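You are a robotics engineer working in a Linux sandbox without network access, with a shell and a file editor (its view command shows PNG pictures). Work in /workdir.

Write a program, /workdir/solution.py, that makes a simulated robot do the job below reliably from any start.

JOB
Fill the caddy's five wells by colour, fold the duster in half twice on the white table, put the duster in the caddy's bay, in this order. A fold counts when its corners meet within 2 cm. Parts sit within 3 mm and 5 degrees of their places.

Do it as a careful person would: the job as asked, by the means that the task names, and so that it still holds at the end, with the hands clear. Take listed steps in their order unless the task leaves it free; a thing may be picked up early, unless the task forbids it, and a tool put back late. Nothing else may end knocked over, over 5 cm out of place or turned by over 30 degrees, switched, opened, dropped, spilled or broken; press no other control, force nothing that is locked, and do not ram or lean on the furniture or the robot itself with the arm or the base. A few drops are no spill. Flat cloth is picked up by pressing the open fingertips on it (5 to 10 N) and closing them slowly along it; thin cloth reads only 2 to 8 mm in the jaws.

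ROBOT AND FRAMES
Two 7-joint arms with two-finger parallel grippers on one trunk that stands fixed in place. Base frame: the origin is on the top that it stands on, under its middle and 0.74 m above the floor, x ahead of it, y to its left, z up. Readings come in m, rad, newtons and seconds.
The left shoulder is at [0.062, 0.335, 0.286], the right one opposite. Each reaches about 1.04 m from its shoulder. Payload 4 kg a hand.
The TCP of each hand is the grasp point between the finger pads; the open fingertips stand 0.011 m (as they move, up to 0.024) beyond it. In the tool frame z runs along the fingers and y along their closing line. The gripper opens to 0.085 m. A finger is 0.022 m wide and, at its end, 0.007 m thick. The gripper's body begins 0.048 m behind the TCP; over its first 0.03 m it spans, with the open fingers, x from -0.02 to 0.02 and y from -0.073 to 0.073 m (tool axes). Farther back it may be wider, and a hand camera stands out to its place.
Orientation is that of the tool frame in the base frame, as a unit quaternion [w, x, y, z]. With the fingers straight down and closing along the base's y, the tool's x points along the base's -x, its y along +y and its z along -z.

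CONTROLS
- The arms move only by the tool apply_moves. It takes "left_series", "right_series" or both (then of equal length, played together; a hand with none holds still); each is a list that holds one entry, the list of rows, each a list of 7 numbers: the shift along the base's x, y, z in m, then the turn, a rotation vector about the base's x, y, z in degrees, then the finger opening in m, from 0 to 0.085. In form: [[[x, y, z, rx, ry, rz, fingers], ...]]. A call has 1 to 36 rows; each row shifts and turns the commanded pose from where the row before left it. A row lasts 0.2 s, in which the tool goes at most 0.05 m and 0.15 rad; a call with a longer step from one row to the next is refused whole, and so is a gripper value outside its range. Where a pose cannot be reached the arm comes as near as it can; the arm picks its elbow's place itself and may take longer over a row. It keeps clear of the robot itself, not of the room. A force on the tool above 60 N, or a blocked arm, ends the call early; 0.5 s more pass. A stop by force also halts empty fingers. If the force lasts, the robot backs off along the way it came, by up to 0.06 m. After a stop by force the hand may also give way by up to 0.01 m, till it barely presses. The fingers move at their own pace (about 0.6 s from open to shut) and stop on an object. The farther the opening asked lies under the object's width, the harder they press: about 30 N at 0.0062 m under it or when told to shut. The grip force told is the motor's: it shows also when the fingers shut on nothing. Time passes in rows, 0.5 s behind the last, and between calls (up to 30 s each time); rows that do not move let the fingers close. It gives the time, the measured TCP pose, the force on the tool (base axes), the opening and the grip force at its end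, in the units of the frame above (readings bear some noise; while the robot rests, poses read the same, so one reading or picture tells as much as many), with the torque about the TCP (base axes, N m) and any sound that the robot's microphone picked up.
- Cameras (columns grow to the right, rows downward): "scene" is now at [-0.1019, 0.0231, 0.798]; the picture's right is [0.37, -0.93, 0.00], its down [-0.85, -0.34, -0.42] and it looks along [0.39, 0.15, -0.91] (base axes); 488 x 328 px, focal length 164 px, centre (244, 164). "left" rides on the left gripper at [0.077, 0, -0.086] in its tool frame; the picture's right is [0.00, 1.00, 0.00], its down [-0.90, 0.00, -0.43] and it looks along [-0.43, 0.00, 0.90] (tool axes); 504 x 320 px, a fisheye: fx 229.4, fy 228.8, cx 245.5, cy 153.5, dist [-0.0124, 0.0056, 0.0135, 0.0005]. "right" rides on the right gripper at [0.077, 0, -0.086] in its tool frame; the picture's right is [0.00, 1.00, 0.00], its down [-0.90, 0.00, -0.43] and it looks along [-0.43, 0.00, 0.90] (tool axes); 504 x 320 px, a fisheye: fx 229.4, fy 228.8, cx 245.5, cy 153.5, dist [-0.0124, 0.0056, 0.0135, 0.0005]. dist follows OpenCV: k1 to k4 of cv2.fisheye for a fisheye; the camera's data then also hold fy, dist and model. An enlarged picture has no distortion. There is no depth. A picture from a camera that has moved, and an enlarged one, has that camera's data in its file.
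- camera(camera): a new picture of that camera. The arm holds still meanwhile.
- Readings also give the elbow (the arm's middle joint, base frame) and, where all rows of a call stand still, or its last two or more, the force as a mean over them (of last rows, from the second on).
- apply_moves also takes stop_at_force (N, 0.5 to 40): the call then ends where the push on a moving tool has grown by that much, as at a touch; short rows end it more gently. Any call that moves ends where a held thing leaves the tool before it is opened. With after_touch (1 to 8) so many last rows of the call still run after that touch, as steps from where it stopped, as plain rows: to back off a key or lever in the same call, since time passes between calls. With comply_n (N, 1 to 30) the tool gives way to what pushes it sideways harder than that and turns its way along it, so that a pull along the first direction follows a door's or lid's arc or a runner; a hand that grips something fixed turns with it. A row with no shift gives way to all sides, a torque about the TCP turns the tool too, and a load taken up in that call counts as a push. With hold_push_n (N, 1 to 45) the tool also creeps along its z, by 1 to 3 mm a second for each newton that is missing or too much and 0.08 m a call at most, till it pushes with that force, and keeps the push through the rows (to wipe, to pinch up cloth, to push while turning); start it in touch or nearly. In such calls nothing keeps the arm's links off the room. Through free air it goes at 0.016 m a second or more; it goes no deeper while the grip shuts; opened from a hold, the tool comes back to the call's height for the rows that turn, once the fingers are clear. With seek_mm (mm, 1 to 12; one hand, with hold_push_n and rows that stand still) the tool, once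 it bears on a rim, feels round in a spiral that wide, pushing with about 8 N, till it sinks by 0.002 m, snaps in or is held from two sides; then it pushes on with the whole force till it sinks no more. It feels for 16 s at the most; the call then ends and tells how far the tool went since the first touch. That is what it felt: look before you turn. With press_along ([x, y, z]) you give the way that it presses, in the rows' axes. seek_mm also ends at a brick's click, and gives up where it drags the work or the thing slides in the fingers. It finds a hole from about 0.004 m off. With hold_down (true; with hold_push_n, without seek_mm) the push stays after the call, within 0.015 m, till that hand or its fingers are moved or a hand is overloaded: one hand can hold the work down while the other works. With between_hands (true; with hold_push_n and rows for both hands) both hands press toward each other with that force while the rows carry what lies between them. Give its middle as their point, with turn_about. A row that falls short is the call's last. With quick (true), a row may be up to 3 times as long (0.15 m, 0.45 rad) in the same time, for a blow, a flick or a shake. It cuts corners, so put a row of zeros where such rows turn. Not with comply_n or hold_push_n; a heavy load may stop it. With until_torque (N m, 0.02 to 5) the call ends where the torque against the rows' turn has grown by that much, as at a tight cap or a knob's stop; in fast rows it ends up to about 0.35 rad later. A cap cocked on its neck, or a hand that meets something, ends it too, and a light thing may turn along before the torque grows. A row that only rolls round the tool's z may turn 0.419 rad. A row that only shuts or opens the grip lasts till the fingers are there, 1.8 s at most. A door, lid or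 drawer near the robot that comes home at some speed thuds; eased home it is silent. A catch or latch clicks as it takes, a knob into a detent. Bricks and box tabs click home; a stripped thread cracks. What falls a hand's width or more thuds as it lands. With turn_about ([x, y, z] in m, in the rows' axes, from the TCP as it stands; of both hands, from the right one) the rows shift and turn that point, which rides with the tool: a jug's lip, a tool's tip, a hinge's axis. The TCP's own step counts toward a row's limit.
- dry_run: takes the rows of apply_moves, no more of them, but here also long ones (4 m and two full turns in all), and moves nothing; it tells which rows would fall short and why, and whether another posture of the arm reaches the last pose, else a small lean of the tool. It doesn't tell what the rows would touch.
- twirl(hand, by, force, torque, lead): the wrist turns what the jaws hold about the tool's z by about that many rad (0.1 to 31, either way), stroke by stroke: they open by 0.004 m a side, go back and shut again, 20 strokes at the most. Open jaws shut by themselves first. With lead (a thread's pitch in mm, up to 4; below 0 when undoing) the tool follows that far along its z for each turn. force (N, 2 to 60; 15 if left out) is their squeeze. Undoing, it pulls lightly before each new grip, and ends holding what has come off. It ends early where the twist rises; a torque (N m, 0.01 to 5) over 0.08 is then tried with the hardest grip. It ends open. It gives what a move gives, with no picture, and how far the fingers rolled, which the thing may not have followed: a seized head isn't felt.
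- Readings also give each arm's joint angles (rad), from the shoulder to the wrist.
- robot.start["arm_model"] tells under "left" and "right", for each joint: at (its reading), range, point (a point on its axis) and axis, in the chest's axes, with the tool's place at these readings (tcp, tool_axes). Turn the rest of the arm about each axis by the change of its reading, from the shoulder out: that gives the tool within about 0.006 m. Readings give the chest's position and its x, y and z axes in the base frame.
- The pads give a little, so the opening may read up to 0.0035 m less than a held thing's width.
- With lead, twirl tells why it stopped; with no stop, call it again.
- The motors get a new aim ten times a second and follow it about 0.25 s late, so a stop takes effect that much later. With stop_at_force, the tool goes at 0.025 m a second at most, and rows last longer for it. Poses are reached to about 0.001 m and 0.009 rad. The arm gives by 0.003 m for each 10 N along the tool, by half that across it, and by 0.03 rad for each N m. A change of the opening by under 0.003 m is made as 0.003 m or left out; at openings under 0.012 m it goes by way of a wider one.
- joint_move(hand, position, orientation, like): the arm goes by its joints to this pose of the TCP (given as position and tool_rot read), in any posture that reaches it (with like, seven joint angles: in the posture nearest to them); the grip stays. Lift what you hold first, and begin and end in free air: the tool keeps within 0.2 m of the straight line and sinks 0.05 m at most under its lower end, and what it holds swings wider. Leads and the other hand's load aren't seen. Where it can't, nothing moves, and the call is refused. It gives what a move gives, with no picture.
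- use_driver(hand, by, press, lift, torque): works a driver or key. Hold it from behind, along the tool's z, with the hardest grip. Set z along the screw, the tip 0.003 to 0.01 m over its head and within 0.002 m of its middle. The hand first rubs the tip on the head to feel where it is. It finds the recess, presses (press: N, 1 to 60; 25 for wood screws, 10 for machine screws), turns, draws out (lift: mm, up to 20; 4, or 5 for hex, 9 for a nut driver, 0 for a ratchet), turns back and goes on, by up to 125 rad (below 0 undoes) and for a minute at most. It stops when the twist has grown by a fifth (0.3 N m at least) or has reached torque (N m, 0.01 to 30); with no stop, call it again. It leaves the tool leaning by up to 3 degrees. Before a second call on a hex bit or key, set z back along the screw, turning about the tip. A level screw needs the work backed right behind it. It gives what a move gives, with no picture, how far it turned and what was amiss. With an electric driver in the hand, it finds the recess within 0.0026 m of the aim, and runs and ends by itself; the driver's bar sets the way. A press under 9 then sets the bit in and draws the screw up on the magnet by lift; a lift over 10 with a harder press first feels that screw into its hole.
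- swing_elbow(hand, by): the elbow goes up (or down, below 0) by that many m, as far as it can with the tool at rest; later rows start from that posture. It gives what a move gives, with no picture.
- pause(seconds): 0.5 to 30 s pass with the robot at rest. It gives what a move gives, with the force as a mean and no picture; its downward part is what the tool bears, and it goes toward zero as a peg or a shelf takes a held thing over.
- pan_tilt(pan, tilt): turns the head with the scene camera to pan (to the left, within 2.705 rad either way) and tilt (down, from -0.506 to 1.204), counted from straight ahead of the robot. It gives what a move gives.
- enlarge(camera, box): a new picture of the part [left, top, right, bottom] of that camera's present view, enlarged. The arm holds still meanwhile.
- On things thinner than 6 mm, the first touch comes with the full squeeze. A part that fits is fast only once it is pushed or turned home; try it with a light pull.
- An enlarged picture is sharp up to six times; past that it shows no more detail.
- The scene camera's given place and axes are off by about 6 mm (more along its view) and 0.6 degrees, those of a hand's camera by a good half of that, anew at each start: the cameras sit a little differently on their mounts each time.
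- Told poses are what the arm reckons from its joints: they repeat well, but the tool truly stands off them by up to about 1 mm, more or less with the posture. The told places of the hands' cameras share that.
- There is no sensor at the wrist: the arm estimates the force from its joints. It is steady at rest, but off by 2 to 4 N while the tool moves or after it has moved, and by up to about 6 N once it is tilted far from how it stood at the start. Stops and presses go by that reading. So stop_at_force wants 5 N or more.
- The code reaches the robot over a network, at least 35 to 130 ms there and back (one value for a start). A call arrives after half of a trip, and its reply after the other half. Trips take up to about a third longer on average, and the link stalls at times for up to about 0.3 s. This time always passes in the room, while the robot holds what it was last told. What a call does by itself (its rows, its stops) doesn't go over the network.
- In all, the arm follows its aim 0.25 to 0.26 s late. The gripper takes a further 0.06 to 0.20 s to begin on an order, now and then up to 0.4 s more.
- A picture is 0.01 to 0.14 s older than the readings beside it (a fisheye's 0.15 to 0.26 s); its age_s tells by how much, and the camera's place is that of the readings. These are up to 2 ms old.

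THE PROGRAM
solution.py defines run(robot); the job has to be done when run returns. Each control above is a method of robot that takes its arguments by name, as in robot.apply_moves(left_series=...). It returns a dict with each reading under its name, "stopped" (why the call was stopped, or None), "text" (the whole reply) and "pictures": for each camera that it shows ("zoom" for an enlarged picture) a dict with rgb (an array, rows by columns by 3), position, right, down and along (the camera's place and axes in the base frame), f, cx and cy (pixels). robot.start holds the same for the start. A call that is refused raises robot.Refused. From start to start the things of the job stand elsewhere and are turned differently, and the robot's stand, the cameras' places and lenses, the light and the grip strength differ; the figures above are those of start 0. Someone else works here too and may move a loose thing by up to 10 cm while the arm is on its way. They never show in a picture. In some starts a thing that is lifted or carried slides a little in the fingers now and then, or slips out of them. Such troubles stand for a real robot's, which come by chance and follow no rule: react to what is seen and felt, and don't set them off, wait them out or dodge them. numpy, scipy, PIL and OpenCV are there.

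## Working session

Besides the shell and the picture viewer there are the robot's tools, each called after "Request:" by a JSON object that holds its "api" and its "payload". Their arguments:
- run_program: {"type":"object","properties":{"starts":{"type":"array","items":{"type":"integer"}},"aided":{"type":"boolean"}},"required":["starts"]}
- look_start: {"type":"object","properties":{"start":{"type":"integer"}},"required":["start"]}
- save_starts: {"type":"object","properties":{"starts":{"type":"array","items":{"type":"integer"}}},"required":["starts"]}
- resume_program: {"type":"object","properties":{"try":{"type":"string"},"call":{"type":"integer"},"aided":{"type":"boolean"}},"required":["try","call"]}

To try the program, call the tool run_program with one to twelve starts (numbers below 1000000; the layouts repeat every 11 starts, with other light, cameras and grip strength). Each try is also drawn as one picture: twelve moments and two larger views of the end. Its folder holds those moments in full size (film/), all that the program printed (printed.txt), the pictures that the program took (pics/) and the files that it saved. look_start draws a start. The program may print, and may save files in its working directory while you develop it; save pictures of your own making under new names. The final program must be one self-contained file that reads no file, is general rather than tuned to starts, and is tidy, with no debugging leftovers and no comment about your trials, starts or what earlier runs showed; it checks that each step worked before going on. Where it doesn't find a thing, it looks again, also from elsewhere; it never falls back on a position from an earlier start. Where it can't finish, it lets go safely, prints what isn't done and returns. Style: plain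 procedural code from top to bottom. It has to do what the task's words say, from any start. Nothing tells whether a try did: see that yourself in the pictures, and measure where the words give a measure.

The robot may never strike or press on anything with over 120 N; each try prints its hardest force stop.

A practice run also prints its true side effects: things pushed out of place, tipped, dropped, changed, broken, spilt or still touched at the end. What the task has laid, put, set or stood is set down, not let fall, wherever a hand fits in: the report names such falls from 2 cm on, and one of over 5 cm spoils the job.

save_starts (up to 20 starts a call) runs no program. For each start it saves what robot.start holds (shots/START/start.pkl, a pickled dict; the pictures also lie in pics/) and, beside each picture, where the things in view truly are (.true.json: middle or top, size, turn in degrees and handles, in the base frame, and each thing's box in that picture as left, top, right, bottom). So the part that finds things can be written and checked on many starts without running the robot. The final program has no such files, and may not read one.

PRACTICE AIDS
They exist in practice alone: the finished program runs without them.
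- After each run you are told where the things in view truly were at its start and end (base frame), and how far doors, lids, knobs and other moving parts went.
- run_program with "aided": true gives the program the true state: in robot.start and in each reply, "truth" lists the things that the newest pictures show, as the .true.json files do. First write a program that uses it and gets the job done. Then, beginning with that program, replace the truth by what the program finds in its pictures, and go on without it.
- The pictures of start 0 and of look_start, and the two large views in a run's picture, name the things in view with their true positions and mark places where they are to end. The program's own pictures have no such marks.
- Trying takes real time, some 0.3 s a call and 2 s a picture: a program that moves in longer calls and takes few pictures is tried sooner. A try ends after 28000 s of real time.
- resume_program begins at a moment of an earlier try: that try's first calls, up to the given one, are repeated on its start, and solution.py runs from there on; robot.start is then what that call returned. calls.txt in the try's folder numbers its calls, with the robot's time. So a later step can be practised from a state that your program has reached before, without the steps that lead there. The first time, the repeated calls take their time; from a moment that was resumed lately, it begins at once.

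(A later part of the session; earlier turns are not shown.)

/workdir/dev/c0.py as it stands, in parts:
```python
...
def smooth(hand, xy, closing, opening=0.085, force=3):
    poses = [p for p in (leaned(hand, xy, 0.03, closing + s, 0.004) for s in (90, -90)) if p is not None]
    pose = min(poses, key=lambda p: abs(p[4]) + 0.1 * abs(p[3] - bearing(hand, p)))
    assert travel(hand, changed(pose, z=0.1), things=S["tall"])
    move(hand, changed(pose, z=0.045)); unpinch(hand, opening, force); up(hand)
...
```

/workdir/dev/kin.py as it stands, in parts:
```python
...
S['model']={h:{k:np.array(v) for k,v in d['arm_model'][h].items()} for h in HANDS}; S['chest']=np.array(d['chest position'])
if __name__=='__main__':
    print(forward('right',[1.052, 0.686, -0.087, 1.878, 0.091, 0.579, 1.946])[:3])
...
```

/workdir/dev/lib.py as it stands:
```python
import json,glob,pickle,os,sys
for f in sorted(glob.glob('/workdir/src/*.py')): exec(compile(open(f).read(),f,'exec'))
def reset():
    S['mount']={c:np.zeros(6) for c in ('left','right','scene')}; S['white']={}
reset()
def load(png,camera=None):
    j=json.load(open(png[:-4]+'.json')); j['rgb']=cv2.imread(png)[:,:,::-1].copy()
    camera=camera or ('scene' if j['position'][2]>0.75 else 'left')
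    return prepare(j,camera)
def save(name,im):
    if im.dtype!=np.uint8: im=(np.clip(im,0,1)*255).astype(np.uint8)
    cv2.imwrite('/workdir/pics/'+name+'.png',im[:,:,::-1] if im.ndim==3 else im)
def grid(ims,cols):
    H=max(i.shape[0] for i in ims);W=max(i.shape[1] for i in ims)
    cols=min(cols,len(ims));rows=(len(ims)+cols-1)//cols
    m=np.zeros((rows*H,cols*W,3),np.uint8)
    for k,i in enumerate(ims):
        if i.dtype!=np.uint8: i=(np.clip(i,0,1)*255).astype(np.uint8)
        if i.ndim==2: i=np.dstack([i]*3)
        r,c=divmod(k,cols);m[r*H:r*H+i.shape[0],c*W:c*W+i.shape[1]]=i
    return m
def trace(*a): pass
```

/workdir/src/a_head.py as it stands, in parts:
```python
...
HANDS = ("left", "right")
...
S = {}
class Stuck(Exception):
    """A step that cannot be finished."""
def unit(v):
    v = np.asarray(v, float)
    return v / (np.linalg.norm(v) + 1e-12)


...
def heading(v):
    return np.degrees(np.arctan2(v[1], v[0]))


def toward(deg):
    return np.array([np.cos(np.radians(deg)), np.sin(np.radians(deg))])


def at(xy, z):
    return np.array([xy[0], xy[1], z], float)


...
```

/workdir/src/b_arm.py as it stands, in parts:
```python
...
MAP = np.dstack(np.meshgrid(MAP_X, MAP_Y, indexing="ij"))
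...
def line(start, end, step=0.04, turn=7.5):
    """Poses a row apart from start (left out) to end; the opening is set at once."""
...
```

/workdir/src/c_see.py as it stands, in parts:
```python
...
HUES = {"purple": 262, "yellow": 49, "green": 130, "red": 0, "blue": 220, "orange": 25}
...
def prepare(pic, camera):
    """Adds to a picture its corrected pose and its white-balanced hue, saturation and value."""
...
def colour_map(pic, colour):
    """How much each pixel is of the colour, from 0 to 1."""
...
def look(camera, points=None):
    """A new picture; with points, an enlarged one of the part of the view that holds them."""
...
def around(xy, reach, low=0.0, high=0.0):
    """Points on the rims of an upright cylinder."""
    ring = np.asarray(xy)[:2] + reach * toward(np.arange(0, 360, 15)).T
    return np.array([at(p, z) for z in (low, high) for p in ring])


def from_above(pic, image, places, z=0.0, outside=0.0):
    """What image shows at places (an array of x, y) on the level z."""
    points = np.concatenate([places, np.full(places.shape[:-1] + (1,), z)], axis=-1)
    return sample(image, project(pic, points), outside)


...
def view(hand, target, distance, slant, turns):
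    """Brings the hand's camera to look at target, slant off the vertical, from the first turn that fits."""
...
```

View /workdir/pics/m.png

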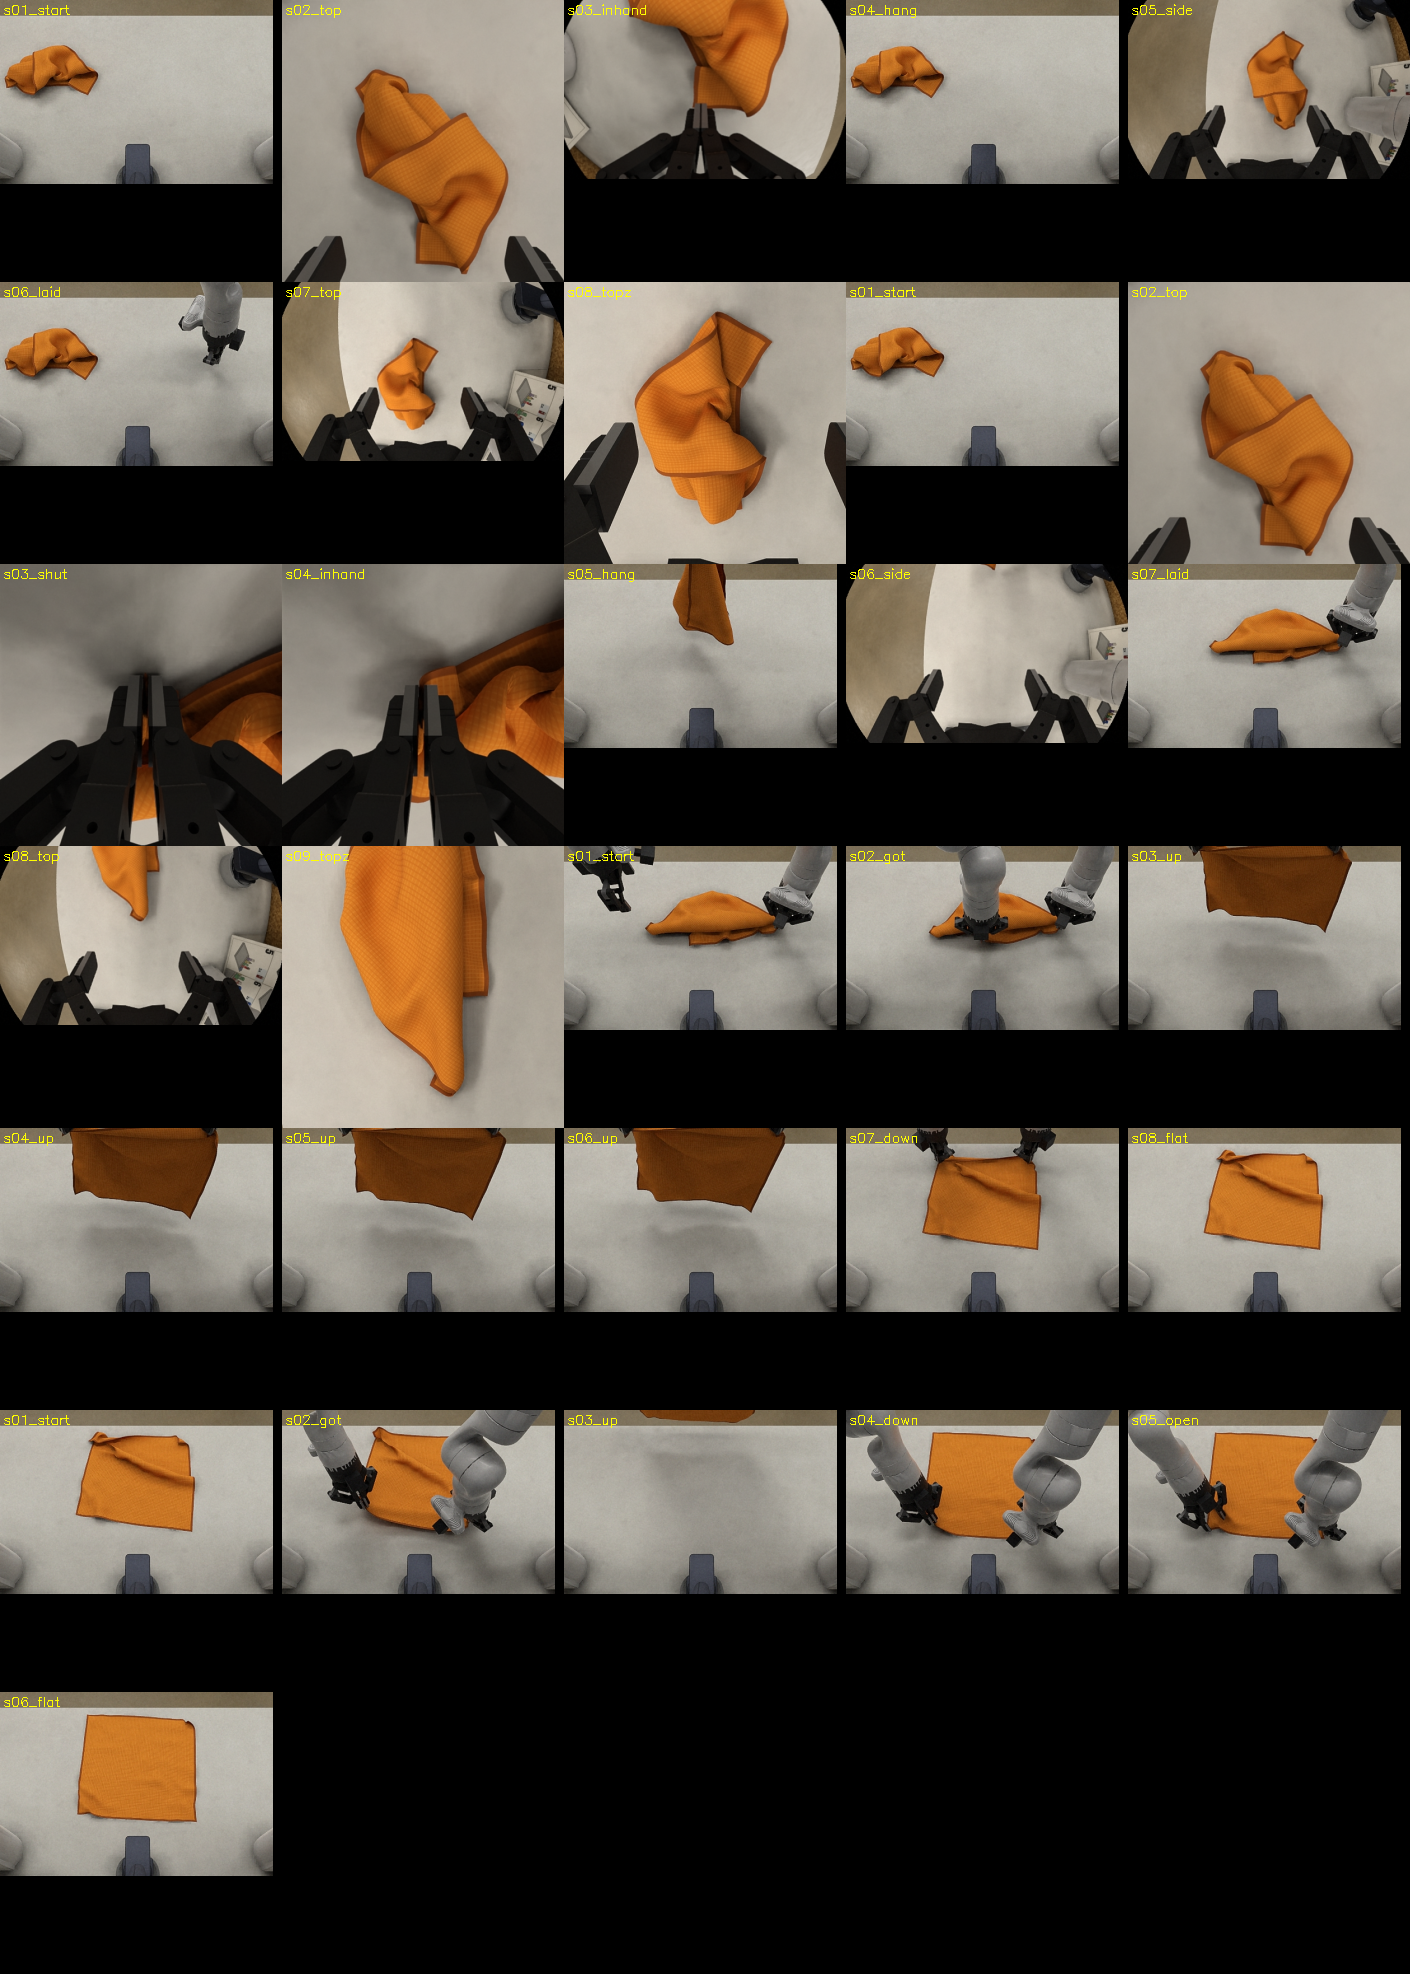

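```bash
cd /workdir && cat >> dev/lib.py <<'EOF'
def loadpk(f):
    tag,pic,t,white=pickle.load(open(f,'rb'))
    S['white'][pic['camera']]=white; pose=pic['pose']
    p=prepare({k:v for k,v in pic.items() if k not in HUES},pic['camera']); p['pose']=pose; return p,t
EOF
ls runs/014_start4/*.pk runs/016_start4/*.pk runs/015_start4/*.pk| wc -l; cat > /tmp/a.py <<'EOF'
exec(open('/workdir/dev/lib.py').read())
ims=[]
for f in ['014_start4/s07','015_start4/s08','035_start4/s06']:
    try: p,t=loadpk('/workdir/runs/'+f+'.pk')
    except Exception as e: print(f,e); continue
    b=p['balanced']; m=colour_map(p,'orange'); ys,xs=np.nonzero(m>0.5); sl=np.s_[max(ys.min()-8,0):ys.max()+8,max(xs.min()-8,0):xs.max()+8]
    print(p['rgb'].shape,p['f'],np.median(b[m>0.5],axis=0), t.get('size'))
    z=lambda a: cv2.resize(np.float32(a[sl]),None,fx=1.4,fy=1.4)
    ims+= [z(b),z((p['hsv'][...,0]-15)/20*m),z(b[...,1]/0.6*m),z(m)]
save('m',grid(ims,4))
EOF
python3 /tmp/a.py; grep -h '"duster"' -A8 shots/*/pics/*scene*.true.json 2>/dev/null | head -5; python3 - <<'EOF'
import json,glob
for f in sorted(glob.glob('/workdir/shots/*/pics/*scene*.true.json')+glob.glob('/workdir/shots/*/*scene*.true.json'))[:40]:
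    j=json.load(open(f)); j=j if isinstance(j,list) else j.get('things',j)
    for t in j:
        if t['name']=='duster': print(f.split('/')[3],t.get('size'),t.get('centre'),t.get('lies_open'),end=' | ')
EOF
```

```text
23
(328, 488, 3) 573.6 [0.6736188  0.37964398 0.12233955] None
(328, 488, 3) 573.6 [0.7581468  0.4552213  0.15296912] None
(328, 488, 3) 1191.6 [0.772336   0.46703345 0.15807436] None
{"time_s": 0.0, "things": [{"name": "glue stick", "centre": [0.2, -0.156, 0.046], "size": [0.025, 0.025, 0.092], "yaw": 148.0, "tilt": 0, "foot_top_z": [0.0, 0.092], "box": [295, 184, 307, 194]}, {"name": "oil bottle", "centre": [0.321, -0.166, 0.044], "size": [0.028, 0.028, 0.088], "yaw": 172.0, "tilt": 0, "foot_top_z": [0.0, 0.088], "box": [302, 165, 312, 174]}, {"name": "nozzle tube", "centre": [0.341, 0.064, 0.031], "size": [0.022, 0.022, 0.062], "yaw": -173.0, "tilt": 0, "foot_top_z": [0.0, 0.062], "box": [263, 147, 269, 155]}, {"name": "paste bottle", "centre": [0.297, 0.059, 0.035], "size": [0.024, 0.024, 0.07], "yaw": 175.0, "tilt": 0, "foot_top_z": [0.0, 0.07], "box": [261, 154, 267, 163]}, {"name": "grease pot", "centre": [0.155, -0.233, 0.025], "size": [0.037, 0.037, 0.05], "yaw": 61.0, "tilt": 0, "foot_top_z": [0.0, 0.05], "box": [307, 200, 319, 210]}, {"name": "duster", "centre": [0.21, 0.152, 0.023], "corners": [[0.233, 0.238, 0.026], [0.171, 0.238, 0.02], [0.152, 0.025, 0.001], [0.188, 0.008, 0.015]], "top_z": 0.061, "own_corners": [[0.247, 0.157, 0.001], [0.182, 0.23, 0.001], [0.243, 0.175, 0.001], [0.152, 0.025, 0.001]], "lies_open": 0.18, "box": [223, 156, 267, 187]}, {"name": "white table", "top": [0.09, 0.2, 0.0], "size": [1.38, 0.68], "yaw": -90.0}, {"name": "caddy's bay", "top": [0.273, 0.525, 0.004], "size": [0.206, 0.2], "yaw": -90.0}, {"name": "care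 caddy", "centre": [0.24, 0.525, 0.011], "size": [0.216, 0.276, 0.022], "yaw": 90.0, "tilt": 0, "foot_top_z": [0.0, 0.022], "box": [154, 118, 211, 159]}]}
--
{"time_s": 0.0, "things": [{"name": "glue stick", "centre": [0.164, -0.013, 0.046], "size": [0.025, 0.025, 0.092], "yaw": -62.0, "tilt": 0, "foot_top_z": [0.0, 0.092], "box": [268, 170, 277, 181]}, {"name": "oil bottle", "centre": [0.273, -0.199, 0.044], "size": [0.028, 0.028, 0.088], "yaw": -73.0, "tilt": 0, "foot_top_z": [0.0, 0.088], "box": [312, 164, 323, 174]}, {"name": "nozzle tube", "centre": [0.386, 0.027, 0.031], "size": [0.022, 0.022, 0.062], "yaw": 91.0, "tilt": 0, "foot_top_z": [0.0, 0.062], "box": [274, 129, 280, 139]}, {"name": "paste bottle", "centre": [0.239, -0.145, 0.035], "size": [0.024, 0.024, 0.07], "yaw": 139.0, "tilt": 0, "foot_top_z": [0.0, 0.07], "box": [300, 167, 309, 176]}, {"name": "grease pot", "centre": [0.345, -0.156, 0.025], "size": [0.037, 0.037, 0.05], "yaw": 98.0, "tilt": 0, "foot_top_z": [0.0, 0.05], "box": [306, 148, 317, 159]}, {"name": "duster", "centre": [0.313, 0.157, 0.023], "corners": [[0.343, 0.246, 0.034], [0.277, 0.245, 0.007], [0.243, 0.056, 0.001], [0.27, 0.018, 0.003]], "top_z": 0.081, "own_corners": [[0.365, 0.163, 0.001], [0.3, 0.26, 0.001], [0.365, 0.179, 0.041], [0.243, 0.056, 0.001]], "lies_open": 0.2, "box": [228, 126, 271, 159]}, {"name": "white table", "top": [0.14, 0.2, 0.0], "size": [1.38, 0.68], "yaw": -90.0}, {"name": "caddy's bay", "top": [0.322, 0.525, 0.004], "size": [0.206, 0.2], "yaw": -90.0}, {"name": "care caddy", "centre": [0.29, 0.525, 0.011], "size": [0.216, 0.276, 0.022], "yaw": 90.0, "tilt": 0, "foot_top_z": [0.0, 0.022], "box": [151, 97, 211, 142]}]}
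--
{"time_s": 0.0, "things": [{"name": "glue stick", "centre": [0.096, 0.21, 0.046], "size": [0.025, 0.025, 0.092], "yaw": -122.0, "tilt": 0, "foot_top_z": [0.0, 0.092], "box": [159, 200, 174, 212]}, {"name": "oil bottle", "centre": [0.022, 0.089, 0.044], "size": [0.028, 0.028, 0.088], "yaw": -69.0, "tilt": 0, "foot_top_z": [0.0, 0.088], "box": [200, 212, 211, 222]}, {"name": "nozzle tube", "centre": [0.336, 0.059, 0.031], "size": [0.022, 0.022, 0.062], "yaw": -142.0, "tilt": 0, "foot_top_z": [0.0, 0.062], "box": [191, 134, 199, 146]}, {"name": "paste bottle", "centre": [0.186, 0.105, 0.035], "size": [0.024, 0.024, 0.07], "yaw": 133.0, "tilt": 0, "foot_top_z": [0.0, 0.07], "box": [187, 171, 196, 182]}, {"name": "grease pot", "centre": [0.304, -0.061, 0.025], "size": [0.037, 0.037, 0.05], "yaw": -121.0, "tilt": 0, "foot_top_z": [0.0, 0.05], "box": [220, 133, 230, 146]}, {"name": "duster", "centre": [0.165, -0.214, 0.019], "corners": [[0.106, -0.084, 0.007], [0.173, -0.306, 0.03], [0.232, -0.289, 0.027], [0.135, -0.08, 0.001]], "top_z": 0.057, "own_corners": [[0.135, -0.237, 0.001], [0.222, -0.288, 0.001], [0.116, -0.268, 0.001], [0.118, -0.106, 0.001]], "lies_open": 0.21, "box": [241, 139, 293, 183]}, {"name": "white table", "top": [0.26, -0.25, 0.0], "size": [1.38, 0.68], "yaw": 90.0}, {"name": "caddy's bay", "top": [0.078, -0.575, 0.004], "size": [0.206, 0.2], "yaw": 90.0}, {"name": "leaflet", "centre": [0.41, -0.47, 0.133], "size": [0.42, 0.193, 0.265], "yaw": -82.0, "tilt": 0, "foot_top_z": [0.0, 0.265], "box": [255, 22, 366, 133]}]}
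0 None [0.21, 0.152, 0.023] 0.18 | 1 None [0.313, 0.157, 0.023] 0.2 | 10 None [0.165, -0.214, 0.019] 0.21 | 2 None [0.121, -0.193, 0.019] 0.21 | 3 None [0.239, 0.192, 0.022] 0.2 | 4 None [0.295, 0.25, 0.021] 0.24 | 5 None [0.194, 0.183, 0.02] 0.22 | 6 None [0.189, 0.199, 0.027] 0.21 | 7 None [0.244, 0.222, 0.019] 0.21 | 8 None [0.181, -0.198, 0.018] 0.21 | 9 None [0.305, 0.26, 0.019] 0.22 | 
```

View /workdir/pics/m.png

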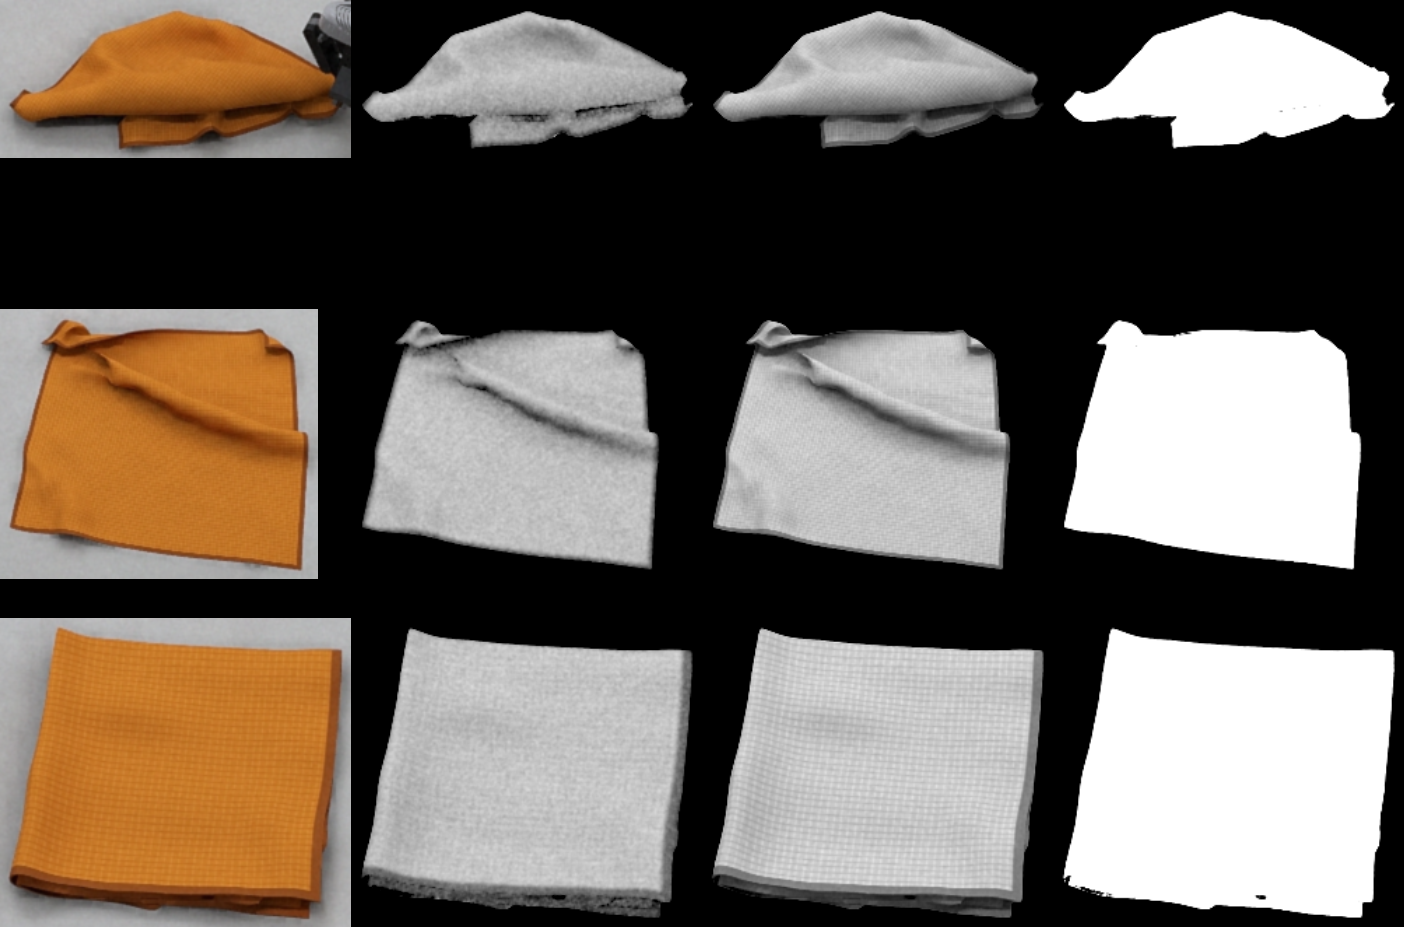

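```bash
cd /workdir && cat > src/g_duster.py <<'EOF'
# ---------------------------------------------------------------- seeing the duster

SIDE = 0.309
FINE = 0.001


def left_of(way):
    return np.array([-way[1], way[0]])


def duster_patch(pic, places, z):
    """Which of the places belong to the largest orange patch on the table."""
    orange = (from_above(pic, colour_map(pic, "orange"), places, z) > 0.5) & (places[..., 0] < S["edge"] + 0.01)
    labels, count = ndimage.label(orange)
    if not count:
        return orange
    return ndimage.binary_fill_holes(labels == 1 + np.argmax(np.bincount(labels[orange])[1:]))


def map_duster(pic, spots, z):
    """What the picture shows round the spots, seen from above: places, the duster's patch and its shade."""
    low, high = spots.min(0) - 0.04, spots.max(0) + 0.04
    places = np.dstack(np.meshgrid(np.arange(low[0], high[0], FINE), np.arange(low[1], high[1], FINE), indexing="ij"))
    shade = np.log(from_above(pic, pic["balanced"][..., 1], places, z, 1.0) + 0.02).astype(np.float32)
    return {"pic": pic, "places": places, "patch": duster_patch(pic, places, z), "shade": shade}


def see_duster(z=0.002):
    """Maps the duster with the head's camera, or with a hand's where that can't see it."""
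    for hand, place in [("scene", None)] + [(h, (0.2, y)) for y in (0, 0.3, -0.3) for h in HANDS]:
        if hand == "scene" or view(hand, at(place, 0), 0.45, 10, (0, 40, -40)):
            wide = look(hand, [[x, y, 0] for x in (-0.15, 0.65) for y in (-0.6, 0.6)] if hand == "scene" else None)
            spots = MAP[duster_patch(wide, MAP, z)]
            if len(spots) > 50:
                close = look(hand, [around(spot, 0.03, z, z) for spot in spots[::5]])
                return map_duster(close, spots, z)
    raise Stuck("the duster was not found on the table")


def nudged(image, shift):
    """The map as seen shift (in cells) further on."""
    return cv2.warpAffine(image, np.array([[1, 0, -shift[1]], [0, 1, -shift[0]]], float), image.shape[::-1],
                          borderMode=cv2.BORDER_REPLICATE)


def along_line(image, way, first, last):
    """The map's mean from first to last cells along way."""
    steps = np.arange(first, last + 1, 2)
    return sum(nudged(image, way * step) for step in steps) / len(steps)


def free_depth(seen, tip, inward):
    """How far in from a corner's tip the cloth lies smooth."""
    depths = np.arange(0.018, 0.08, 0.002)
    spots = tip + depths[:, None, None] * inward + np.linspace(-0.006, 0.006, 5)[:, None] * left_of(inward)
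    cells = np.moveaxis((spots - seen["places"][0, 0]) / FINE, 2, 0)
    shade = ndimage.map_coordinates(ndimage.gaussian_filter(seen["shade"], 1.5), cells, order=1, mode="nearest")
    rough = np.abs(shade - np.median(shade[:4])).max(1) > 0.2
    return depths[np.argmax(rough)] if rough.any() else depths[-1]


def find_corners(seen):
    """The duster's corners that show, where two dark hems end at a right angle, the clearest first."""
    shade, patch = ndimage.gaussian_filter(seen["shade"], 0.8), seen["patch"].astype(np.float32)
    turns = np.arange(0, 360, 10)
    arms = np.zeros((2, len(turns)) + patch.shape, np.float32)
    for k, turn in enumerate(turns):
        way = toward(turn)
        across = left_of(way) * 5.5
        inner, outer = nudged(shade, across) - shade, nudged(shade, -across) - shade
        hem = np.clip(np.minimum(np.minimum(inner, outer + 0.08), 0.95 - inner) / 0.28, 0, 1) * patch * nudged(patch, across)
        for side, sign in enumerate((1, -1)):
            beyond = along_line(hem, sign * way, -15, -7)
            arms[side, (k + side * 18) % 36] = along_line(hem, sign * way, 7, 25) - 0.5 * beyond
    scores = np.array([np.minimum(arms[0], np.roll(arms[1], -spread, axis=0)) - 0.04 * abs(spread - 9) for spread in (8, 9, 10)])
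    best = scores.max((0, 1))
    corners = []
    for i, j in np.argwhere((best == ndimage.maximum_filter(best, 21)) & (best > 0.45)):
        spread, k = np.unravel_index(np.argmax(scores[:, :, i, j]), scores.shape[:2])
        inward = toward(turns[k] + 40 + 5 * spread)
        tip = seen["places"][i, j] - 0.0035 * inward
        outside = np.round([i, j] + 11 * toward(heading(inward) + np.array([-110, 110, 180])).T).astype(int)
        bare = 1 - patch[tuple(np.clip(outside, 0, np.array(patch.shape) - 1).T)].mean()
        if all(np.linalg.norm(tip - corner["tip"]) > 0.01 for corner in corners):
            corners.append({"tip": tip, "inward": inward, "clear": best[i, j], "bare": bare, "depth": free_depth(seen, tip, inward)})
    return sorted(corners, key=lambda corner: -corner["clear"])


def outline_of(seen):
    contours, _ = cv2.findContours(seen["patch"].astype(np.uint8), cv2.RETR_EXTERNAL, cv2.CHAIN_APPROX_NONE)
    return seen["places"][0, 0] + max(contours, key=len)[:, 0, ::-1] * FINE


def four_corners(seen):
    """The corners of a four-sided patch, anticlockwise, from the outline's run beside each, and how much each tip falls short."""
    outline = outline_of(seen)
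    box = cv2.boxPoints(cv2.minAreaRect((outline * 1000).astype(np.float32))).astype(float) / 1000
    box = box[np.argsort(heading((box - box.mean(0)).T))]
    corners = []
    for k, rough in enumerate(box):
        ways = [unit(box[k - 3] - rough), unit(box[k - 1] - rough)]
        tip = outline[np.argmin((outline - rough) @ (ways[0] + ways[1]))]
        lines = []
        for way, across in (ways, ways[::-1]):
            along, off = (outline - tip) @ way, (outline - tip) @ across
            near = (along > 0.018) & (along < 0.07) & (off < 0.018)
            if near.sum() > 20:
                lines.append(cv2.fitLine((outline[near] * 1000).astype(np.float32), cv2.DIST_HUBER, 0, 0.01, 0.01).ravel())
        if len(lines) == 2:
            normals = np.array([left_of(fit[:2]) for fit in lines], float)
            tip = np.linalg.lstsq(normals, [normal @ fit[2:] / 1000 for normal, fit in zip(normals, lines)], rcond=0.3)[0]
        corners.append(tip)
    return np.array(corners), np.array([np.linalg.norm(outline - tip, axis=1).min() for tip in corners])


def sides_of(corners):
    return np.linalg.norm(np.roll(corners, -1, axis=0) - corners, axis=1)


def share_open(seen):
    return seen["patch"].sum() * (FINE / SIDE) ** 2


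EOF
cat > dev/tc.py <<'EOF'
exec(open('/workdir/dev/lib.py').read())
import time
S['edge']=0.485
def draw(seen,t,cs=None,fc=None):
    p=seen['pic']; im=np.dstack([from_above(p,p['balanced'][...,k],seen['places'],0.002) for k in range(3)]); im=(np.clip(im,0,1)*255).astype(np.uint8).copy()
    px=lambda q: tuple(int(round(v)) for v in ((np.asarray(q)[:2]-seen['places'][0,0])/FINE)[::-1])
    for q in t.get('own_corners',[]): cv2.circle(im,px(q),5,(0,160,0),1)
    for c in cs or []:
        cv2.line(im,px(c['tip']),px(c['tip']+c['inward']*c['depth']),(0,0,255),1); cv2.putText(im,'%d'%(c['clear']*100),px(c['tip']-0.012*c['inward']),0,0.4,(0,0,255),1)
    if fc is not None:
        for q in fc: cv2.drawMarker(im,px(q),(255,0,0),0,7)
    return im
if __name__=='__main__':
    ims=[]
    for f in sys.argv[2:]:
        p,t=loadpk(f)
        spots=MAP[duster_patch(p,MAP,0.002)]
        if len(spots)<50: continue
        seen=map_duster(p,spots,0.002); t0=time.time(); cs=find_corners(seen); t1=time.time()-t0
        fc,short=four_corners(seen); tc=np.array(t['own_corners'])[:,:2]
        print(f[-18:],'%.1fs open %.3f'%(t1,share_open(seen)),(sides_of(fc)*1000).round(),(short*1000).round(),'err',[int(1000*np.linalg.norm(tc-q,axis=1).min()) for q in fc])
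        ims.append(draw(seen,t,cs,fc))
    m=grid(ims,int(sys.argv[1])); sc=min(1,1500/m.shape[1]); save('m',cv2.resize(m,None,fx=sc,fy=sc,interpolation=cv2.INTER_AREA))
EOF
python3 dev/tc.py 4 runs/014_start4/s0{1,2,7,9}.pk runs/015_start4/s0{1,8}.pk runs/016_start4/s06.pk runs/019_start4/s0{1,4,7}.pk runs/03{2,4}_start4/s0[56].pk
```

```text
/014_start4/s01.pk 0.4s open 0.261 [ 57. 256.  23. 239.] [ 9.  0. 11.  1.] err [8, 56, 48, 26]
/014_start4/s02.pk 0.3s open 0.259 [157. 202.   3. 235.] [0. 3. 8. 6.] err [4, 86, 26, 23]
/014_start4/s07.pk 0.4s open 0.368 [ 69. 341.  58. 327.] [35.  1.  0. 20.] err [29, 46, 14, 50]
/014_start4/s09.pk 0.3s open 0.290 [130. 267.  38. 279.] [ 5.  1.  2. 32.] err [113, 104, 35, 60]
/015_start4/s01.pk 0.4s open 0.368 [ 66. 342.  60. 322.] [32.  1.  0. 21.] err [25, 45, 15, 51]
/015_start4/s08.pk 0.5s open 0.821 [281. 276. 263. 303.] [ 0. 17. 10.  3.] err [3, 41, 35, 4]
/016_start4/s06.pk 0.4s open 0.992 [299. 308. 293. 301.] [ 1. 13.  1.  1.] err [6, 25, 5, 13]
/019_start4/s01.pk 0.4s open 0.995 [305. 305. 293. 301.] [ 1. 13.  1.  1.] err [7, 14, 5, 13]
/019_start4/s04.pk 0.4s open 0.522 [156. 310. 156. 313.] [1. 2. 1. 1.] err [3, 145, 157, 3]
/019_start4/s07.pk 0.2s open 0.260 [159. 151. 155. 154.] [0. 4. 9. 3.] err [5, 147, 193, 138]
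/032_start4/s05.pk 0.3s open 0.281 [127. 143. 154. 189.] [0. 1. 9. 0.] err [13, 138, 192, 139]
/034_start4/s05.pk 0.2s open 0.159 [152. 140. 144.  49.] [ 0.  4.  1. 33.] err [2, 131, 169, 29]
/034_start4/s06.pk 0.3s open 0.259 [154. 158. 160. 150.] [1. 3. 1. 6.] err [3, 132, 187, 138]
```

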